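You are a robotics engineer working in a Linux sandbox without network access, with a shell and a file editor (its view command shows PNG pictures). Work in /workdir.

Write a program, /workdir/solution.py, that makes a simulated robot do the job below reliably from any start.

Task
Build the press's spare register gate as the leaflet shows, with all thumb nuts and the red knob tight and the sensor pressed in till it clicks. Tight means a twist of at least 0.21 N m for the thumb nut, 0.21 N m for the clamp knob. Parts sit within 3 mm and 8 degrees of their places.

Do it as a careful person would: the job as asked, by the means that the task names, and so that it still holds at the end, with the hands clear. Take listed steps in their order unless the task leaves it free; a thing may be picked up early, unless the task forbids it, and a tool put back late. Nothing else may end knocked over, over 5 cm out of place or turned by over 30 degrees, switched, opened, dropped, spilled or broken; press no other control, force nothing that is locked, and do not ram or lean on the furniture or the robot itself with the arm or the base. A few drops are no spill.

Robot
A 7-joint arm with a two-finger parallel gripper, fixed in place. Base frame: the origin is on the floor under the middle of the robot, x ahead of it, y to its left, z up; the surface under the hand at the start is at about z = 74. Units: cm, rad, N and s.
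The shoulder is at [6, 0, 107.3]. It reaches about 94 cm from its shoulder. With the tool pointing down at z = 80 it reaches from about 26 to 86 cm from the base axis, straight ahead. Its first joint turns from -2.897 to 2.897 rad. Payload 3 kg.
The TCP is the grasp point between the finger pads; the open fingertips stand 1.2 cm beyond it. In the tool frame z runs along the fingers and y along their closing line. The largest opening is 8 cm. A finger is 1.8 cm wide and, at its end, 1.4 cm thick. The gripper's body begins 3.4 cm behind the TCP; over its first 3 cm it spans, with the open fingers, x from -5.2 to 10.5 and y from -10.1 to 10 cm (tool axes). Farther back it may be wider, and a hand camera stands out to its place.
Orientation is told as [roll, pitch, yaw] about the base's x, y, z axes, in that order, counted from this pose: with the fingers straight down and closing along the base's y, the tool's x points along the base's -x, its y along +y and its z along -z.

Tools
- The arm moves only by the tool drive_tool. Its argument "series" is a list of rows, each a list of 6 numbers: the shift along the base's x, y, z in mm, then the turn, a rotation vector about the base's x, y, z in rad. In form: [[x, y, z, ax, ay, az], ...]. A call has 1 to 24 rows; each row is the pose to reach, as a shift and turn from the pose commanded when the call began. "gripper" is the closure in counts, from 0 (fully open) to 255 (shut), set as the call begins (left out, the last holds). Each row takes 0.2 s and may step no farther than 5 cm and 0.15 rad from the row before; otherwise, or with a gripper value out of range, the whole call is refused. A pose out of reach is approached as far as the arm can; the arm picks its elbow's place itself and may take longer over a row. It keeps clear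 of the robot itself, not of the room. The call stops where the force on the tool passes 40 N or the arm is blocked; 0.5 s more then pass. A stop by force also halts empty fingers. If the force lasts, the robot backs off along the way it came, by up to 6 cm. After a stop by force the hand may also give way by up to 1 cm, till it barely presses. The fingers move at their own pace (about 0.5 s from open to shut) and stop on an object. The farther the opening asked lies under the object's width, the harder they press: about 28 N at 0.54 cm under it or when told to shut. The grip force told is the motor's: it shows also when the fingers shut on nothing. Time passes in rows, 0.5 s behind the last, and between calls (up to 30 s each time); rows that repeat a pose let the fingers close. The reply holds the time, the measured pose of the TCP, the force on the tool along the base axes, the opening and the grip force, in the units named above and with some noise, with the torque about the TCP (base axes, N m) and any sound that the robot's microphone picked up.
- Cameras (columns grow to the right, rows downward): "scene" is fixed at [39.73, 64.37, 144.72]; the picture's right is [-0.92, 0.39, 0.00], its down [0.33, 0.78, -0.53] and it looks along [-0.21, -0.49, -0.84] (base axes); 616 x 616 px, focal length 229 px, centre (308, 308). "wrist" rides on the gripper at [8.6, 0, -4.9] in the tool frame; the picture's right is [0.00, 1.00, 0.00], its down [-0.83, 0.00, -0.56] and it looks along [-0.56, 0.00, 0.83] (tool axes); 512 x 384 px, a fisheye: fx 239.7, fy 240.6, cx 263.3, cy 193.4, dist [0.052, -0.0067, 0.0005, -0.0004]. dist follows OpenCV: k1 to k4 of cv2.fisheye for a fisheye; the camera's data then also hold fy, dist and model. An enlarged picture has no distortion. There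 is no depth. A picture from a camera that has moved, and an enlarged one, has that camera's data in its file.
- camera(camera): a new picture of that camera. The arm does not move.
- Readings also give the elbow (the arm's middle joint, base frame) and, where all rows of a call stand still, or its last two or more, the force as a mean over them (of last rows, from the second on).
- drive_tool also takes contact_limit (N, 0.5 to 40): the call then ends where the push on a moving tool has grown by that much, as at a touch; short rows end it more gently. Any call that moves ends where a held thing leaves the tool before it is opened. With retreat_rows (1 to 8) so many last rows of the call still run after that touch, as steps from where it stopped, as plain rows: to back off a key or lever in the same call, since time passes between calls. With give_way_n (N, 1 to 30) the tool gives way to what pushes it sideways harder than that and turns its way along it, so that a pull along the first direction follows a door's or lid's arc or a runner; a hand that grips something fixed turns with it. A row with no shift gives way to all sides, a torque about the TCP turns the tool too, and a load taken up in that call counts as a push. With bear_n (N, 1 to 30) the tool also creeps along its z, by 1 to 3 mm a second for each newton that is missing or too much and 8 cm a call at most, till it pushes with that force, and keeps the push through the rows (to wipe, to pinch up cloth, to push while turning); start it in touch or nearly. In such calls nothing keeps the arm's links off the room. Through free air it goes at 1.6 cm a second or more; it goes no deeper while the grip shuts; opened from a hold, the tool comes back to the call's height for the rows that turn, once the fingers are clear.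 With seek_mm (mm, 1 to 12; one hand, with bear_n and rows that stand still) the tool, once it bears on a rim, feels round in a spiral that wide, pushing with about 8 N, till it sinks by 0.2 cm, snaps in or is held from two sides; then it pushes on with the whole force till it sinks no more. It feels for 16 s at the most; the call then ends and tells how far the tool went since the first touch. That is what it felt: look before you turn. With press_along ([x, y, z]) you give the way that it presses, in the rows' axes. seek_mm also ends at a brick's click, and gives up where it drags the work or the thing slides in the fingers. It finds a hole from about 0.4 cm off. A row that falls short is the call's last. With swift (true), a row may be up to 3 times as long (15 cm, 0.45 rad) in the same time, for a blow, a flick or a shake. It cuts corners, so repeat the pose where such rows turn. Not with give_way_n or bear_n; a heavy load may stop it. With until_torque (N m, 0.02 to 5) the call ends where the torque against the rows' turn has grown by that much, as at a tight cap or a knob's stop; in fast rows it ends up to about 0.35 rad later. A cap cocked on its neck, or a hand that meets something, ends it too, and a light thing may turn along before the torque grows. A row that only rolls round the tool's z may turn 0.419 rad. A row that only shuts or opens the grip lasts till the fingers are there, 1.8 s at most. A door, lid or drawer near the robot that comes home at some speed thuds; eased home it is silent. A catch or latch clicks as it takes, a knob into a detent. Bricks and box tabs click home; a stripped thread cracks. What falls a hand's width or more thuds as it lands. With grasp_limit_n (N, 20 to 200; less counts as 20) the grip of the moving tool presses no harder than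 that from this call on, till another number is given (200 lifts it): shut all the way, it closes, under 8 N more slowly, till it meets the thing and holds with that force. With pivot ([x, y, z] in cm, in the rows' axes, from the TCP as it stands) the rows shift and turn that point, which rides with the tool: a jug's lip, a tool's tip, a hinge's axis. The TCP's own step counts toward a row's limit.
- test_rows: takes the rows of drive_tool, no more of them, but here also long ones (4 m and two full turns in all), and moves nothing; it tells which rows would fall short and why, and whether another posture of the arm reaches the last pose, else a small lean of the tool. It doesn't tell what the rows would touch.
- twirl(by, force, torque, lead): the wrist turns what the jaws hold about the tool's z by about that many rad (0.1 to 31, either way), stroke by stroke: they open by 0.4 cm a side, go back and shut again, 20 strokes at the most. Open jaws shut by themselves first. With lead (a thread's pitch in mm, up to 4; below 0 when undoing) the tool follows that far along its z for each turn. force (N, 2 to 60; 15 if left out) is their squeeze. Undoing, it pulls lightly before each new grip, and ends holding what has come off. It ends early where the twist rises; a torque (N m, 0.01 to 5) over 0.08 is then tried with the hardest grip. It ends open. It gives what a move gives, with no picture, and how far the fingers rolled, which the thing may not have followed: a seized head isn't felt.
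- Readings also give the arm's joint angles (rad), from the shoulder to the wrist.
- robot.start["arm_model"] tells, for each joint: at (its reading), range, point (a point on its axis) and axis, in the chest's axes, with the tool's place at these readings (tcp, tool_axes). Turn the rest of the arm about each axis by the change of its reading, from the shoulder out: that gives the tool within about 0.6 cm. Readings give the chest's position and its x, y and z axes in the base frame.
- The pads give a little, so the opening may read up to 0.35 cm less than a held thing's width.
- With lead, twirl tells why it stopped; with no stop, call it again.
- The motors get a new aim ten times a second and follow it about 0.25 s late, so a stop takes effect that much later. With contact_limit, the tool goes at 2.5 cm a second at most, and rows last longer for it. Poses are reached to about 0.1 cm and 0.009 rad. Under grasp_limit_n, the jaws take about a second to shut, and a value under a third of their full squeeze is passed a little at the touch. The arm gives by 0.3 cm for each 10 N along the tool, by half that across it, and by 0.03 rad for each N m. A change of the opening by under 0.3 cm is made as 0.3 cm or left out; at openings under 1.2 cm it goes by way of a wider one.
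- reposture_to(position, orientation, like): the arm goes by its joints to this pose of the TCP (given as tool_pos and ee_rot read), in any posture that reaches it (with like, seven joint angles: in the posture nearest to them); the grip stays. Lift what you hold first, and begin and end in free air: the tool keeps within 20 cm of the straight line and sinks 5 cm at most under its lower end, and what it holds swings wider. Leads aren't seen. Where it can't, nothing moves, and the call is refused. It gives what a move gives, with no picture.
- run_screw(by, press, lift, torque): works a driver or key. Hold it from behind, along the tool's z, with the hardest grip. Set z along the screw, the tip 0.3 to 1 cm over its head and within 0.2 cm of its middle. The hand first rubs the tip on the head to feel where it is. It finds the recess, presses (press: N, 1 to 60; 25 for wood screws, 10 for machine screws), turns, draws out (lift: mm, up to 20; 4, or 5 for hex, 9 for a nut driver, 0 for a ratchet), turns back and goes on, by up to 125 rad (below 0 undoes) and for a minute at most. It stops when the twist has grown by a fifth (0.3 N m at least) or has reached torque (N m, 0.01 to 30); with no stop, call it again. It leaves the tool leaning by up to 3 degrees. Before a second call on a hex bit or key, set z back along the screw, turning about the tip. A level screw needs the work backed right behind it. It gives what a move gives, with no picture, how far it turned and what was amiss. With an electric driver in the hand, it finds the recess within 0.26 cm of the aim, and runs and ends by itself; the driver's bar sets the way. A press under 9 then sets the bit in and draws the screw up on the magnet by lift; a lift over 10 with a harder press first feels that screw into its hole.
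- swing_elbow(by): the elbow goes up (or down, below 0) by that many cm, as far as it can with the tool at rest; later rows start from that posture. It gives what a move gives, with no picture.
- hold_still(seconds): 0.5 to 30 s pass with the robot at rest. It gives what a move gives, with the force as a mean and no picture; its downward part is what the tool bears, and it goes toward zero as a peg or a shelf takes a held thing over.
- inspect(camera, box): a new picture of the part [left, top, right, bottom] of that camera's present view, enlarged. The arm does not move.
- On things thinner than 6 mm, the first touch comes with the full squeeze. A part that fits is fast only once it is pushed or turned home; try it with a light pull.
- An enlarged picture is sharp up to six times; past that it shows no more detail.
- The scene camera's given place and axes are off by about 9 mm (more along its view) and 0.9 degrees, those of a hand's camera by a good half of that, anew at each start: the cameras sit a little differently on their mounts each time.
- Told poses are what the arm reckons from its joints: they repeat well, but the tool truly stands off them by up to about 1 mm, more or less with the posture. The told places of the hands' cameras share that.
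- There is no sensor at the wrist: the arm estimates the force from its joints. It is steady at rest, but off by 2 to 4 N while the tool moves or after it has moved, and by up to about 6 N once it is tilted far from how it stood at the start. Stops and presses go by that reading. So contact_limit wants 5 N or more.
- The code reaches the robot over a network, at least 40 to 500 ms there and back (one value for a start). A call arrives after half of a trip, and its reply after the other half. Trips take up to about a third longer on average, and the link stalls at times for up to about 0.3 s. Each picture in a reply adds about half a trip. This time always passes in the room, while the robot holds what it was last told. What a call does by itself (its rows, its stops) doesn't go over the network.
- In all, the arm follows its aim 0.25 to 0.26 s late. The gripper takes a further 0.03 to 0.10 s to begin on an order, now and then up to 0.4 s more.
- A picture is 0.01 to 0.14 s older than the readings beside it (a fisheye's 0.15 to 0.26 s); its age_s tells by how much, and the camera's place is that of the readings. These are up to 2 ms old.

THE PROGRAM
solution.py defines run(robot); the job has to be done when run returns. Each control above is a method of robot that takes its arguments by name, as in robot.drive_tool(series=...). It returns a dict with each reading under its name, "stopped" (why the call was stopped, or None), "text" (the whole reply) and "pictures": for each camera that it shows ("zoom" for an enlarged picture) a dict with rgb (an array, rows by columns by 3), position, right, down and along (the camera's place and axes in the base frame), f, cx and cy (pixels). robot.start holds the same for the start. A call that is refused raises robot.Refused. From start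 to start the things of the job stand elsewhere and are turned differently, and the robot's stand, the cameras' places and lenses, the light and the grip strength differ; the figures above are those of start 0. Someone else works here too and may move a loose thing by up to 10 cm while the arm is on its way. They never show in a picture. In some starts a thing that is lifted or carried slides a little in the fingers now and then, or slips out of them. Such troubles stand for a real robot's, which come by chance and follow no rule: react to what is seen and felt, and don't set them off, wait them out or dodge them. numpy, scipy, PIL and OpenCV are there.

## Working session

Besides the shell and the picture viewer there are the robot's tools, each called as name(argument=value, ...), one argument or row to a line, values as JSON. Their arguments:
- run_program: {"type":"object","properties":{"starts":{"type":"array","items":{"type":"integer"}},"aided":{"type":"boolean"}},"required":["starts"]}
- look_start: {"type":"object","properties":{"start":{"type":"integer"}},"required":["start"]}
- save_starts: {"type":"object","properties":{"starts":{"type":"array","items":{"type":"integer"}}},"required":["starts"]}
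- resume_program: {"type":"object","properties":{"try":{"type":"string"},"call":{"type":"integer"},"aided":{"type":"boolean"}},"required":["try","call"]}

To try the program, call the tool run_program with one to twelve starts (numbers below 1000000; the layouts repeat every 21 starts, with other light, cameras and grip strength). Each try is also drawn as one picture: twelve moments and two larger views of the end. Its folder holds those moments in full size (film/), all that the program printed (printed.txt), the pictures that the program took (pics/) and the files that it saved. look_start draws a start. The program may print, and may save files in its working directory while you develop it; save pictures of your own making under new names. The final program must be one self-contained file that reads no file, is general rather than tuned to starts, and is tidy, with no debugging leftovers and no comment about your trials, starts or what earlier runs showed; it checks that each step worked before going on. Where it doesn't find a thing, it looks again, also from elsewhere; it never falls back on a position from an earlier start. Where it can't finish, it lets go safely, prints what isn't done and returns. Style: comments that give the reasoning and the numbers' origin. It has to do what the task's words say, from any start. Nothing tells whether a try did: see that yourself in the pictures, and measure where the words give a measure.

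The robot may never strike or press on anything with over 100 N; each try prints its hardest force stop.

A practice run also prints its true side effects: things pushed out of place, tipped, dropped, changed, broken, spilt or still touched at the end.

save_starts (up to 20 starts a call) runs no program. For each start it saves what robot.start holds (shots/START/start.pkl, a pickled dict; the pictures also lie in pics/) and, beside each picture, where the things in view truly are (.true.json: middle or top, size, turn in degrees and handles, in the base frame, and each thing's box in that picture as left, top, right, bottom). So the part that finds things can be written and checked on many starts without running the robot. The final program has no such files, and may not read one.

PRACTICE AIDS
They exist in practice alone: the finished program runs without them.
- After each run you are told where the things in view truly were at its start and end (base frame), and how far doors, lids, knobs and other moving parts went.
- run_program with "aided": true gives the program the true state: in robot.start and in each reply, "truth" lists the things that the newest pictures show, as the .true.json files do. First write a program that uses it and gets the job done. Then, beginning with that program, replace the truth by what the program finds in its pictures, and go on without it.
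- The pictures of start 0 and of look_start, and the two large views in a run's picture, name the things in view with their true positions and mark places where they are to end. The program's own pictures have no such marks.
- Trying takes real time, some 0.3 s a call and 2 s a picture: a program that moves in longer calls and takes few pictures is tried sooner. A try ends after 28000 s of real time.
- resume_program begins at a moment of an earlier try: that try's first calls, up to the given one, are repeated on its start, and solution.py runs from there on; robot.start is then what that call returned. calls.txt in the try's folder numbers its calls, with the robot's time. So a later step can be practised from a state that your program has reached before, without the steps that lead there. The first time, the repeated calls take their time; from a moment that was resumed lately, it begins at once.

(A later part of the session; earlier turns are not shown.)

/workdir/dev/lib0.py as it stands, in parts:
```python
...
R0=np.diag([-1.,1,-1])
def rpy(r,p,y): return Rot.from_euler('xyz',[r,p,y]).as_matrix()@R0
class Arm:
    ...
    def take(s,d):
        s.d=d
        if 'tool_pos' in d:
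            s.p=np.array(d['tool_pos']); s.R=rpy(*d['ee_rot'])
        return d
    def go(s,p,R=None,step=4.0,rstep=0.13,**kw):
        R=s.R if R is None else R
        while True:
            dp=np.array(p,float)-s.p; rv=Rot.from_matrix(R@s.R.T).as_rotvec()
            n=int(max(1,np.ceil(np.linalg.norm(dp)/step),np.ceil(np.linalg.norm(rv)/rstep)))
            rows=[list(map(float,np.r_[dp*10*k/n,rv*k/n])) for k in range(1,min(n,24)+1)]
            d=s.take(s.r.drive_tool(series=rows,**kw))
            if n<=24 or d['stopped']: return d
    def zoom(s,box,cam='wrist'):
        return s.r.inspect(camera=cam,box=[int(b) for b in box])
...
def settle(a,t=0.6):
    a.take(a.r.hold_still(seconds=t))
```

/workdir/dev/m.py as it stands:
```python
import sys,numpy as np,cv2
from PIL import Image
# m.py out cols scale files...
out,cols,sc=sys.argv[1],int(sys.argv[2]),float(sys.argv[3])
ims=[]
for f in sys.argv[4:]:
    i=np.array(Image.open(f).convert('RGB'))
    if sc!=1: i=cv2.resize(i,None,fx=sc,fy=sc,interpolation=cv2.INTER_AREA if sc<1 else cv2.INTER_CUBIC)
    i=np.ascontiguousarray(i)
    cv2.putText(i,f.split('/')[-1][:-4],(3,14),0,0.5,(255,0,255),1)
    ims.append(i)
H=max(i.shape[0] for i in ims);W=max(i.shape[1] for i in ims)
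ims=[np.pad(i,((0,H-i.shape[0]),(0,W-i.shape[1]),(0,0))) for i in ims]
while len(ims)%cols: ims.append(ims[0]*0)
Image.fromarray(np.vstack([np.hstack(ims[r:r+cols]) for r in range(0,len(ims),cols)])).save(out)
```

```bash
cd /workdir; head -16 runs/009_start16/printed.txt; F=(runs/009_start16/film/*); python3 dev/m.py view/a.png 3 1 ${F[@]:5:6}
```

```text
arrive [0.01 0.1  0.05] [-0.003, -0.005, 0.295] [1.4, -0.9, -0.4] 5.4
hold [0.   0.04 0.  ] [-0.002, -0.007, 0.295] [1.4, -0.9, -0.2] 6.6
hold [ 0.    0.04 -0.01] [-0.002, -0.007, 0.295] [1.5, -1.0, -0.3] 7.8
hold [ 0.    0.04 -0.01] [-0.002, -0.007, 0.295] [1.5, -0.8, -0.2] 9.1
corr [0.04 0.04 0.01] [0.0, 0.005, 0.304] [1.2, -0.7, 0.4] 10.1
corr [-0.06 -0.03 -0.05] [0.005, 0.0, 0.295] [1.2, 0.0, 0.3] 11.0
corr [ 0.01 -0.06  0.09] [-0.002, -0.005, 0.304] [0.3, -0.4, -0.3] 11.9
[0.3, 0, 0] [ 0.    0.   -0.01] [-0.002, -0.005, 0.304] [0.6, -0.2, -0.3] 12.9
[0.3, 0, 0] [0.06 0.09 0.  ] [-0.002, -0.005, 0.304] [0.2, 0.1, -0.3] 13.8
[-0.3, 0, 0] [ 0.06  0.08 -0.01] [-0.002, -0.005, 0.304] [0.2, -0.2, -0.3] 14.8
[-0.3, 0, 0] [0.06 0.08 0.  ] [-0.002, -0.005, 0.304] [-0.1, 0.0, -0.3] 15.7
[0, 0.3, 0] [0.06 0.08 0.  ] [-0.002, -0.005, 0.304] [0.2, 0.0, -0.4] 16.6
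[0, 0.3, 0] [0.06 0.08 0.  ] [-0.002, -0.005, 0.304] [0.0, 0.0, -0.3] 17.6
[0, -0.6, 0] [0.06 0.08 0.  ] [-0.002, -0.005, 0.304] [0.1, 0.0, -0.2] 18.5
[0, 0, -30] [ 0.04  0.03 -2.99] [-0.007, 0.0, 0.305] [0.6, -0.1, 0.4] 19.9
[0, 0, 0] [ 0.03  0.01 -3.01] [-0.007, 0.0, 0.304] [0.5, -0.1, 0.2] 20.8
```

View /workdir/view/a.png

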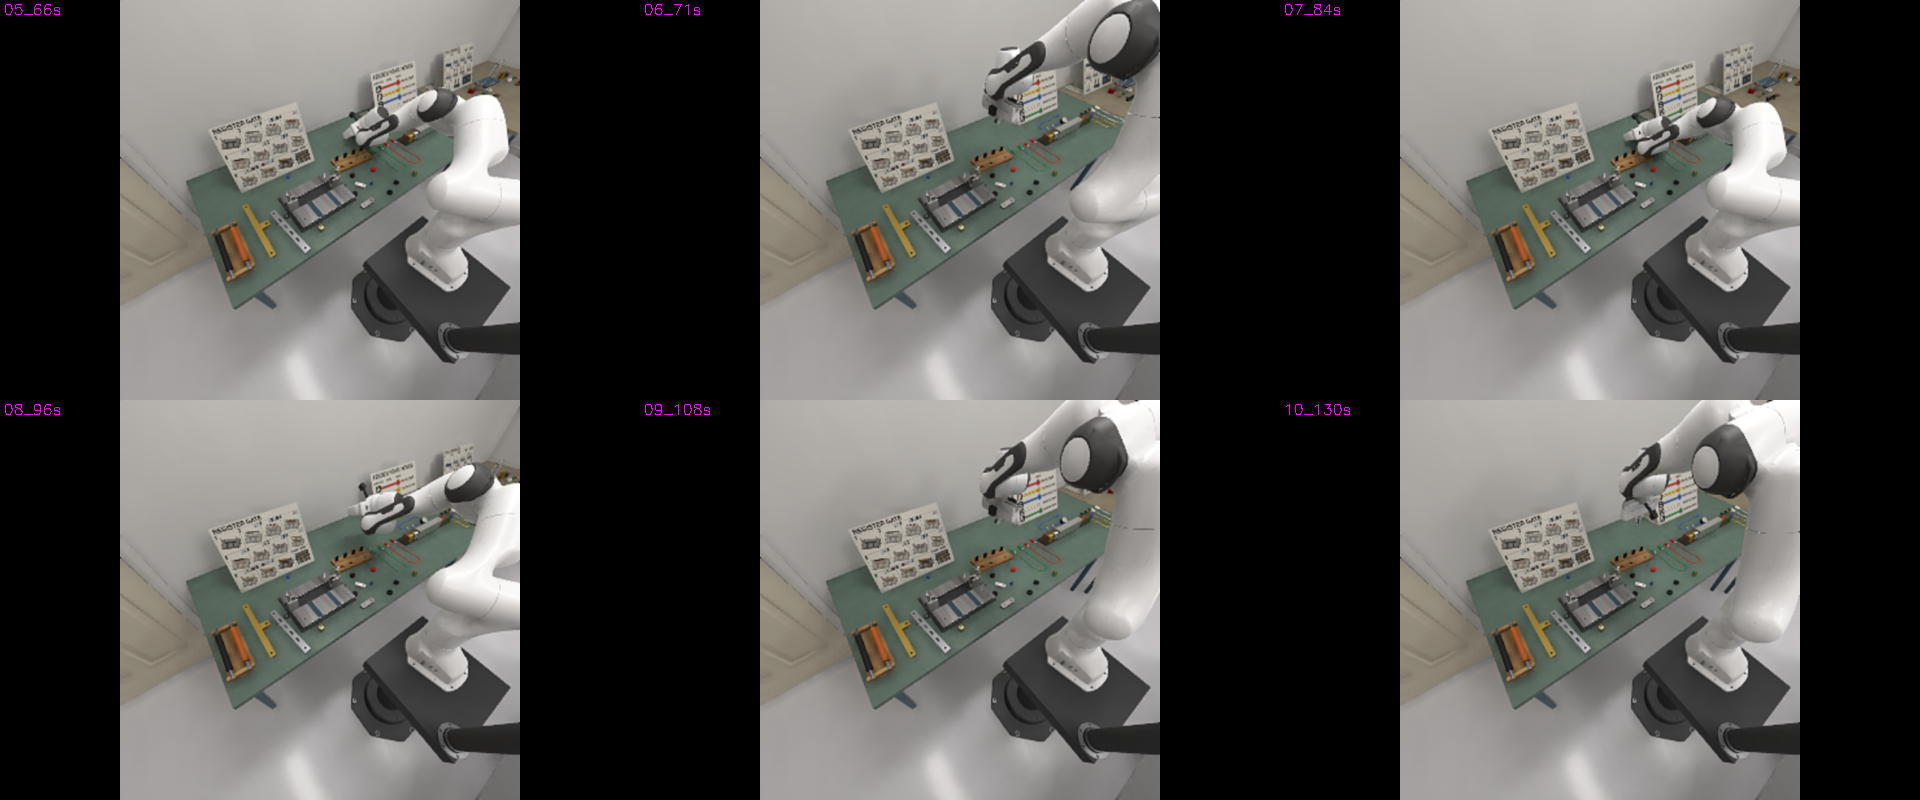

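```bash
cd /workdir; cat dev/lib0.py > solution.py; cat >> solution.py <<'E'
def run(robot):
    np.set_printoptions(suppress=True,linewidth=200)
    a=Arm(robot)
    a.go([48,25,100],rpy(0,0,0.3)); settle(a,1)
    ref=np.array([48,25,100.]); q0=np.array(a.d['joint angles'])
    def rep(t): print(t,((a.p-ref)*10).round(1),(np.array(a.d['ee_rot'])-[0,0,.3]).round(3)*1000,((np.array(a.d['joint angles'])-q0)*1000).round(),a.d['time'])
    rep('start')
    def D(rows,**k): a.take(robot.drive_tool(series=[list(map(float,r)) for r in rows],**k))
    c=0
    for s in [1]*7+[-1]*10+[1]*3:
        c+=s; D([[0,0,0,0,0,.002*s]]); rep(f'yaw {c*2}')
    for s in [1]*7+[-1]*10+[1]*3:
        c+=s; D([[.3*s,0,0,0,0,0]]); rep(f'x {c*.3:.1f}')
    rng=np.random.default_rng(0)
    for t in range(6):
        v=rng.normal(size=6)*[10,10,10,.03,.03,.03]
        D([v]); D([-v]); rep('back')
        settle(a,1); rep(' hold')
        n=14; amp=np.array([2,2,2,.02,.02,.02])
        D([amp*(1-k/n)*np.array([(-1)**k,(-1)**k,0,(-1)**k,(-1)**k,(-1)**k]) for k in range(n+1)]); rep(' dither')
    s=robot.start['pictures']['scene']
    P=s['position']+s['along']*42+s['right']*0
    print(P)
    for k in range(2):
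        ray=s['along']; 
        h=np.cross(ray,[0,0,1]); h/=np.linalg.norm(h); z=np.cross(ray,h); z*=-np.sign(z[2])
        y=ray if k==0 else h
        R=np.c_[np.cross(y,z),y,z]
        if R[:,0]@[1,0,0]>0.3 and k==1: R=R@np.diag([-1,-1,1])
        try:
            a.take(robot.reposture_to(position=list(map(float,P+z*6)),orientation=list(map(float,Rot.from_matrix(R@R0).as_euler('xyz')))))
            settle(a); print(a.p,a.d['ee_rot'])
            a.zoom([200,200,416,416],'scene'); pickle.dump((a.p,a.R),open(f'side{k}.pkl','wb'))
        except robot.Refused as e: print(e)
E
```

```text
(no output)
```

run_program(
  starts=[9],
)

```text
start 9: the program ran to its end; ended at 109 s after 72 calls; force stops 0; side effects: none; picture: runs/010_start9/film.png
truly, at the start (base frame, cm): drive roller middle [5.5, 71.3, 76.6], turned 37.0 degrees; pinch roller middle [1.9, 76.1, 76.6], turned 37.0 degrees; bridge bar middle [11.9, 65.4, 74.6], turned 45.0 degrees; head stop bar middle [20.4, 62.1, 74.7], turned 50.0 degrees; stop finger middle [52.6, 33.3, 76.6], turned -42.0 degrees; stop finger middle [56.8, 29.5, 76.6], turned -42.0 degrees; stop finger middle [61.0, 25.8, 76.6], turned -42.0 degrees; stop finger middle [65.2, 22.1, 76.6], turned -42.0 degrees; bearing block middle [29.0, 44.9, 76.8], turned -171.0 degrees; pinch spring middle [22.3, 26.6, 75.0], turned -4.0 degrees; bearing block middle [49.5, 8.3, 76.2], turned -163.0 degrees; pinch spring middle [40.8, 9.1, 75.0], turned 121.0 degrees; side guide middle [36.0, 25.6, 74.7], turned -30.0 degrees; jogger pad middle [42.3, 23.1, 75.1], turned 111.0 degrees; clamp knob middle [46.2, 50.5, 74.8], turned -12.0 degrees; sheet sensor middle [60.4, 38.8, 75.1], turned 133.0 degrees
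truly, at the end (base frame, cm): drive roller middle [5.5, 71.3, 76.6], turned 37.0 degrees; pinch roller middle [1.9, 76.1, 76.6], turned 37.0 degrees; bridge bar middle [11.9, 65.4, 74.6], turned 45.0 degrees; head stop bar middle [20.4, 62.1, 74.7], turned 50.0 degrees; stop finger middle [52.6, 33.3, 76.6], turned -42.0 degrees; stop finger middle [56.8, 29.5, 76.6], turned -42.0 degrees; stop finger middle [61.0, 25.8, 76.6], turned -42.0 degrees; stop finger middle [65.2, 22.1, 76.6], turned -42.0 degrees; bearing block middle [29.0, 44.9, 76.8], turned -171.0 degrees; bearing block middle [49.5, 8.3, 76.2], turned -163.0 degrees; pinch spring middle [40.8, 9.1, 75.0], turned 121.0 degrees; side guide middle [36.0, 25.6, 74.7], turned -30.0 degrees; jogger pad middle [42.3, 23.1, 75.1], turned 111.0 degrees; clamp knob middle [46.2, 50.5, 74.8], turned -12.0 degrees; sheet sensor middle [60.4, 38.8, 75.1], turned 133.0 degrees; thumb nut middle [39.3, 54.8, 74.8], turned -171.0 degrees
.  2.  1. -2.] 33.3
x 2.1 [1.5 0.1 0.1] [-2. -2.  0.] [ 0.  3.  0. -6.  2.  1. -2.] 34.4
x 1.8 [1.5 0.1 0.1] [-2. -2.  0.] [ 0.  3.  0. -6.  2.  1. -2.] 35.6
x 1.5 [1.5 0.1 0.1] [-2. -2.  0.] [ 0.  3.  0. -6.  2.  1. -2.] 36.7
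x 1.2 [1.5 0.1 0.1] [-2. -2.  0.] [ 0.  3.  0. -6.  2.  1. -2.] 37.8
x 0.9 [1.5 0.1 0.1] [-2. -2.  0.] [ 0.  3.  0. -6.  2.  1. -2.] 38.9
x 0.6 [0.4 0.7 0.3] [-2. -2.  0.] [ 0.  2.  1. -4.  2.  1.  0.] 40.1
x 0.3 [ 0.  -0.2  0.2] [-2. -2.  0.] [0. 0. 1. 0. 0. 1. 0.] 41.2
x 0.0 [0.3 0.3 0.1] [-2. -2.  0.] [ 0.  2.  1. -2.  0.  1.  0.] 42.3
x -0.3 [0.3 0.3 0.1] [-2. -2.  0.] [ 0.  2.  1. -2.  0.  1.  0.] 43.4
x -0.6 [-1.3 -0.1 -0.2] [-2. -2.  0.] [ 0. -4.  1.  3. -2.  0.  2.] 44.5
x -0.9 [-0.8  0.  -0.2] [-2. -2.  0.] [ 0. -2.  1.  1.  0.  0.  2.] 45.6
x -0.6 [-0.8  0.  -0.2] [-2. -2.  0.] [ 0. -2.  1.  1.  0.  0.  2.] 46.8
x -0.3 [-0.8  0.  -0.2] [-2. -2.  0.] [ 0. -2.  1.  1.  0.  0.  2.] 47.9
x 0.0 [-0.8  0.  -0.2] [-2. -2.  0.] [ 0. -2.  1.  1.  0.  0.  2.] 49.0
back [0.1 0.2 0.3] [-2. -2.  1.] [-4.  0.  3. -2.  0.  1.  0.] 51.2
 hold [0.  0.1 0.4] [-2. -2.  1.] [-4.  0.  3. -2.  0.  1.  0.] 53.2
 dither [-0.4 -0.1  0.3] [ 3. -2.  1.] [-7. -2.  7.  0.  7.  0. -5.] 57.1
back [-0.4  0.4  0.1] [-4.  2. -2.] [-13.   2.  14.  -4.   2.   5.   0.] 59.3
 hold [-0.4  0.5  0.1] [-4.  2. -2.] [-13.   3.  14.  -6.   2.   7.   0.] 61.2
 dither [0.  0.4 0.1] [-4. -2. -2.] [-18.   2.  19.  -2.   2.   1.   2.] 65.1
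back [-0.5  0.1  0. ] [-2.  0. -1.] [-25.   2.  26.  -2.   3.   1.   0.] 67.3
 hold [-0.7  0.2 -0.2] [-4. -2. -1.] [-25.   0.  26.   0.   2.   0.   2.] 69.2
 dither [-0.2 -0.3  0.3] [ 2. -2. -2.] [-30.   0.  28.  -2.   9.   1.  -3.] 73.1
back [-0.3 -0.1  0.3] [ 2. -2. -3.] [-33.   0.  31.   0.   9.   0.  -3.] 75.3
 hold [-0.1 -0.1  0.2] [ 2. -2. -3.] [-33.   0.  31.   0.   9.   0.  -5.] 77.2
 dither [-0.1 -0.1  0.4] [ 2.  0. -2.] [-37.   2.  35.  -2.   9.   3.  -7.] 81.1
back [-0.3  0.4 -0.2] [-4.  2. -1.] [-40.   3.  40.  -4.   5.   3.  -2.] 83.4
 hold [0.1 0.2 0.1] [-4.  2. -1.] [-40.   3.  40.  -4.   5.   5.  -3.] 85.3
 dither [0.2 0.2 0.3] [ 2.  0. -1.] [-46.   2.  43.  -4.  10.   1.  -7.] 89.2
back [ 0.2 -0.9  0.1] [ 2.  0. -2.] [-49.   2.  47.  -2.  10.   3.  -9.] 91.5
 hold [-0.1 -0.7  0. ] [ 2.  0. -2.] [-49.   0.  47.   0.  10.   1.  -9.] 93.4
 dither [-0.3  0.2  0.3] [0. 0. 2.] [-54.   2.  54.  -2.   9.   3.  -9.] 97.3
[26.0282 41.2966 96.3902]
[28.36 45.26 92.61] [-0.88, 0.0, 2.609]
[28.39 45.32 92.55] [-0.005, -0.881, 1.04]
```

```bash
cd /workdir; R=$(ls -d runs/* | tail -1); cat $R/printed.txt; python3 dev/m.py view/a.png 2 1.3 $R/pics/*zoom.png
```

```text
start [-0.1  0.1 -0.1] [-2. -2.  0.] [0. 0. 0. 0. 0. 0. 0.] 4.4
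yaw 2 [-0.1  0.1 -0.1] [-2. -2.  0.] [ 0.  0.  0. -2.  0.  0.  0.] 5.5
yaw 4 [-0.1  0.1 -0.1] [-2. -2.  0.] [ 0.  0.  0. -2.  0.  0.  0.] 6.7
yaw 6 [-0.1  0.1 -0.1] [-2. -2.  9.] [ 1.  0.  0. -2.  0.  0. -9.] 7.8
yaw 8 [-0.1  0.1 -0.1] [-2. -2.  9.] [ 1.  0.  0. -2.  0.  0. -9.] 8.9
yaw 10 [-0.1  0.1 -0.1] [-2. -2.  9.] [ 1.  0.  0. -2.  0.  0. -9.] 10.0
yaw 12 [-0.1  0.1 -0.1] [-2. -2.  9.] [ 1.  0.  0. -2.  0.  0. -9.] 11.1
yaw 14 [-0.1  0.1 -0.1] [-2. -2.  9.] [ 1.  0.  0.  0.  0.  0. -9.] 12.2
yaw 12 [-0.1  0.1 -0.1] [-2. -2.  9.] [ 1.  0.  0. -2.  0.  0. -9.] 13.3
yaw 10 [-0.1  0.1 -0.1] [-2. -2.  9.] [ 1.  0.  0. -2.  0.  0. -9.] 14.4
yaw 8 [-0.1  0.1 -0.1] [-2. -2.  9.] [ 1.  0.  0. -2.  0.  0. -9.] 15.5
yaw 6 [-0.1  0.1 -0.1] [-2. -2.  9.] [ 1.  0.  0. -2.  0.  0. -9.] 16.6
yaw 4 [-0.1  0.1 -0.1] [-2. -2.  9.] [ 1.  0.  0. -2.  0.  0. -9.] 17.7
yaw 2 [-0.1  0.1 -0.1] [-2. -2.  0.] [ 0.  0.  0. -2.  0.  0.  0.] 18.8
yaw 0 [-0.1  0.1 -0.1] [-2. -2.  0.] [ 0.  0.  0. -2.  0.  0.  0.] 19.9
yaw -2 [-0.1  0.1 -0.1] [-2. -2.  0.] [ 0.  0.  0. -2.  0.  0.  0.] 21.0
yaw -4 [-0.1  0.1 -0.1] [-2. -2.  0.] [ 0.  0.  0. -2.  0.  0.  0.] 22.1
yaw -6 [-0.1  0.1 -0.1] [-2. -2.  0.] [ 0.  0.  0. -2.  0.  0.  0.] 23.3
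yaw -4 [-0.1  0.1 -0.1] [-2. -2.  0.] [ 0.  0.  0. -2.  0.  0.  0.] 24.4
yaw -2 [-0.1  0.1 -0.1] [-2. -2.  0.] [ 0.  0.  0. -2.  0.  0.  0.] 25.5
yaw 0 [-0.1  0.1 -0.1] [-2. -2.  0.] [ 0.  0.  0. -2.  0.  0.  0.] 26.6
x 0.3 [-0.1  0.1 -0.1] [-2. -2.  0.] [ 0.  0.  0. -2.  0.  0.  0.] 27.7
x 0.6 [ 0.8 -0.4  0.1] [-2. -2.  0.] [ 0.  2.  0. -4.  2.  0. -2.] 28.8
x 0.9 [ 0.7 -0.4  0. ] [-2. -2.  0.] [ 0.  2.  0. -2.  0.  0. -2.] 29.9
x 1.2 [ 0.7 -0.4  0. ] [-2. -2.  0.] [ 0.  2.  0. -2.  0.  0. -2.] 31.0
x 1.5 [1.6 0.  0.1] [-2. -2.  0.] [-2.  3.  0. -6.  2.  1. -3.] 32.1
x 1.8 [1.5 0.1 0.1] [-2. -2.  0.] [ 0.  3.  0. -6.  2.  1. -2.] 33.3
x 2.1 [1.5 0.1 0.1] [-2. -2.  0.] [ 0.  3.  0. -6.  2.  1. -2.] 34.4
x 1.8 [1.5 0.1 0.1] [-2. -2.  0.] [ 0.  3.  0. -6.  2.  1. -2.] 35.6
x 1.5 [1.5 0.1 0.1] [-2. -2.  0.] [ 0.  3.  0. -6.  2.  1. -2.] 36.7
x 1.2 [1.5 0.1 0.1] [-2. -2.  0.] [ 0.  3.  0. -6.  2.  1. -2.] 37.8
x 0.9 [1.5 0.1 0.1] [-2. -2.  0.] [ 0.  3.  0. -6.  2.  1. -2.] 38.9
x 0.6 [0.4 0.7 0.3] [-2. -2.  0.] [ 0.  2.  1. -4.  2.  1.  0.] 40.1
x 0.3 [ 0.  -0.2  0.2] [-2. -2.  0.] [0. 0. 1. 0. 0. 1. 0.] 41.2
x 0.0 [0.3 0.3 0.1] [-2. -2.  0.] [ 0.  2.  1. -2.  0.  1.  0.] 42.3
x -0.3 [0.3 0.3 0.1] [-2. -2.  0.] [ 0.  2.  1. -2.  0.  1.  0.] 43.4
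x -0.6 [-1.3 -0.1 -0.2] [-2. -2.  0.] [ 0. -4.  1.  3. -2.  0.  2.] 44.5
x -0.9 [-0.8  0.  -0.2] [-2. -2.  0.] [ 0. -2.  1.  1.  0.  0.  2.] 45.6
x -0.6 [-0.8  0.  -0.2] [-2. -2.  0.] [ 0. -2.  1.  1.  0.  0.  2.] 46.8
x -0.3 [-0.8  0.  -0.2] [-2. -2.  0.] [ 0. -2.  1.  1.  0.  0.  2.] 47.9
x 0.0 [-0.8  0.  -0.2] [-2. -2.  0.] [ 0. -2.  1.  1.  0.  0.  2.] 49.0
back [0.1 0.2 0.3] [-2. -2.  1.] [-4.  0.  3. -2.  0.  1.  0.] 51.2
 hold [0.  0.1 0.4] [-2. -2.  1.] [-4.  0.  3. -2.  0.  1.  0.] 53.2
 dither [-0.4 -0.1  0.3] [ 3. -2.  1.] [-7. -2.  7.  0.  7.  0. -5.] 57.1
back [-0.4  0.4  0.1] [-4.  2. -2.] [-13.   2.  14.  -4.   2.   5.   0.] 59.3
 hold [-0.4  0.5  0.1] [-4.  2. -2.] [-13.   3.  14.  -6.   2.   7.   0.] 61.2
 dither [0.  0.4 0.1] [-4. -2. -2.] [-18.   2.  19.  -2.   2.   1.   2.] 65.1
back [-0.5  0.1  0. ] [-2.  0. -1.] [-25.   2.  26.  -2.   3.   1.   0.] 67.3
 hold [-0.7  0.2 -0.2] [-4. -2. -1.] [-25.   0.  26.   0.   2.   0.   2.] 69.2
 dither [-0.2 -0.3  0.3] [ 2. -2. -2.] [-30.   0.  28.  -2.   9.   1.  -3.] 73.1
back [-0.3 -0.1  0.3] [ 2. -2. -3.] [-33.   0.  31.   0.   9.   0.  -3.] 75.3
 hold [-0.1 -0.1  0.2] [ 2. -2. -3.] [-33.   0.  31.   0.   9.   0.  -5.] 77.2
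 dither [-0.1 -0.1  0.4] [ 2.  0. -2.] [-37.   2.  35.  -2.   9.   3.  -7.] 81.1
back [-0.3  0.4 -0.2] [-4.  2. -1.] [-40.   3.  40.  -4.   5.   3.  -2.] 83.4
 hold [0.1 0.2 0.1] [-4.  2. -1.] [-40.   3.  40.  -4.   5.   5.  -3.] 85.3
 dither [0.2 0.2 0.3] [ 2.  0. -1.] [-46.   2.  43.  -4.  10.   1.  -7.] 89.2
back [ 0.2 -0.9  0.1] [ 2.  0. -2.] [-49.   2.  47.  -2.  10.   3.  -9.] 91.5
 hold [-0.1 -0.7  0. ] [ 2.  0. -2.] [-49.   0.  47.   0.  10.   1.  -9.] 93.4
 dither [-0.3  0.2  0.3] [0. 0. 2.] [-54.   2.  54.  -2.   9.   3.  -9.] 97.3
[26.0282 41.2966 96.3902]
[28.36 45.26 92.61] [-0.88, 0.0, 2.609]
[28.39 45.32 92.55] [-0.005, -0.881, 1.04]
```

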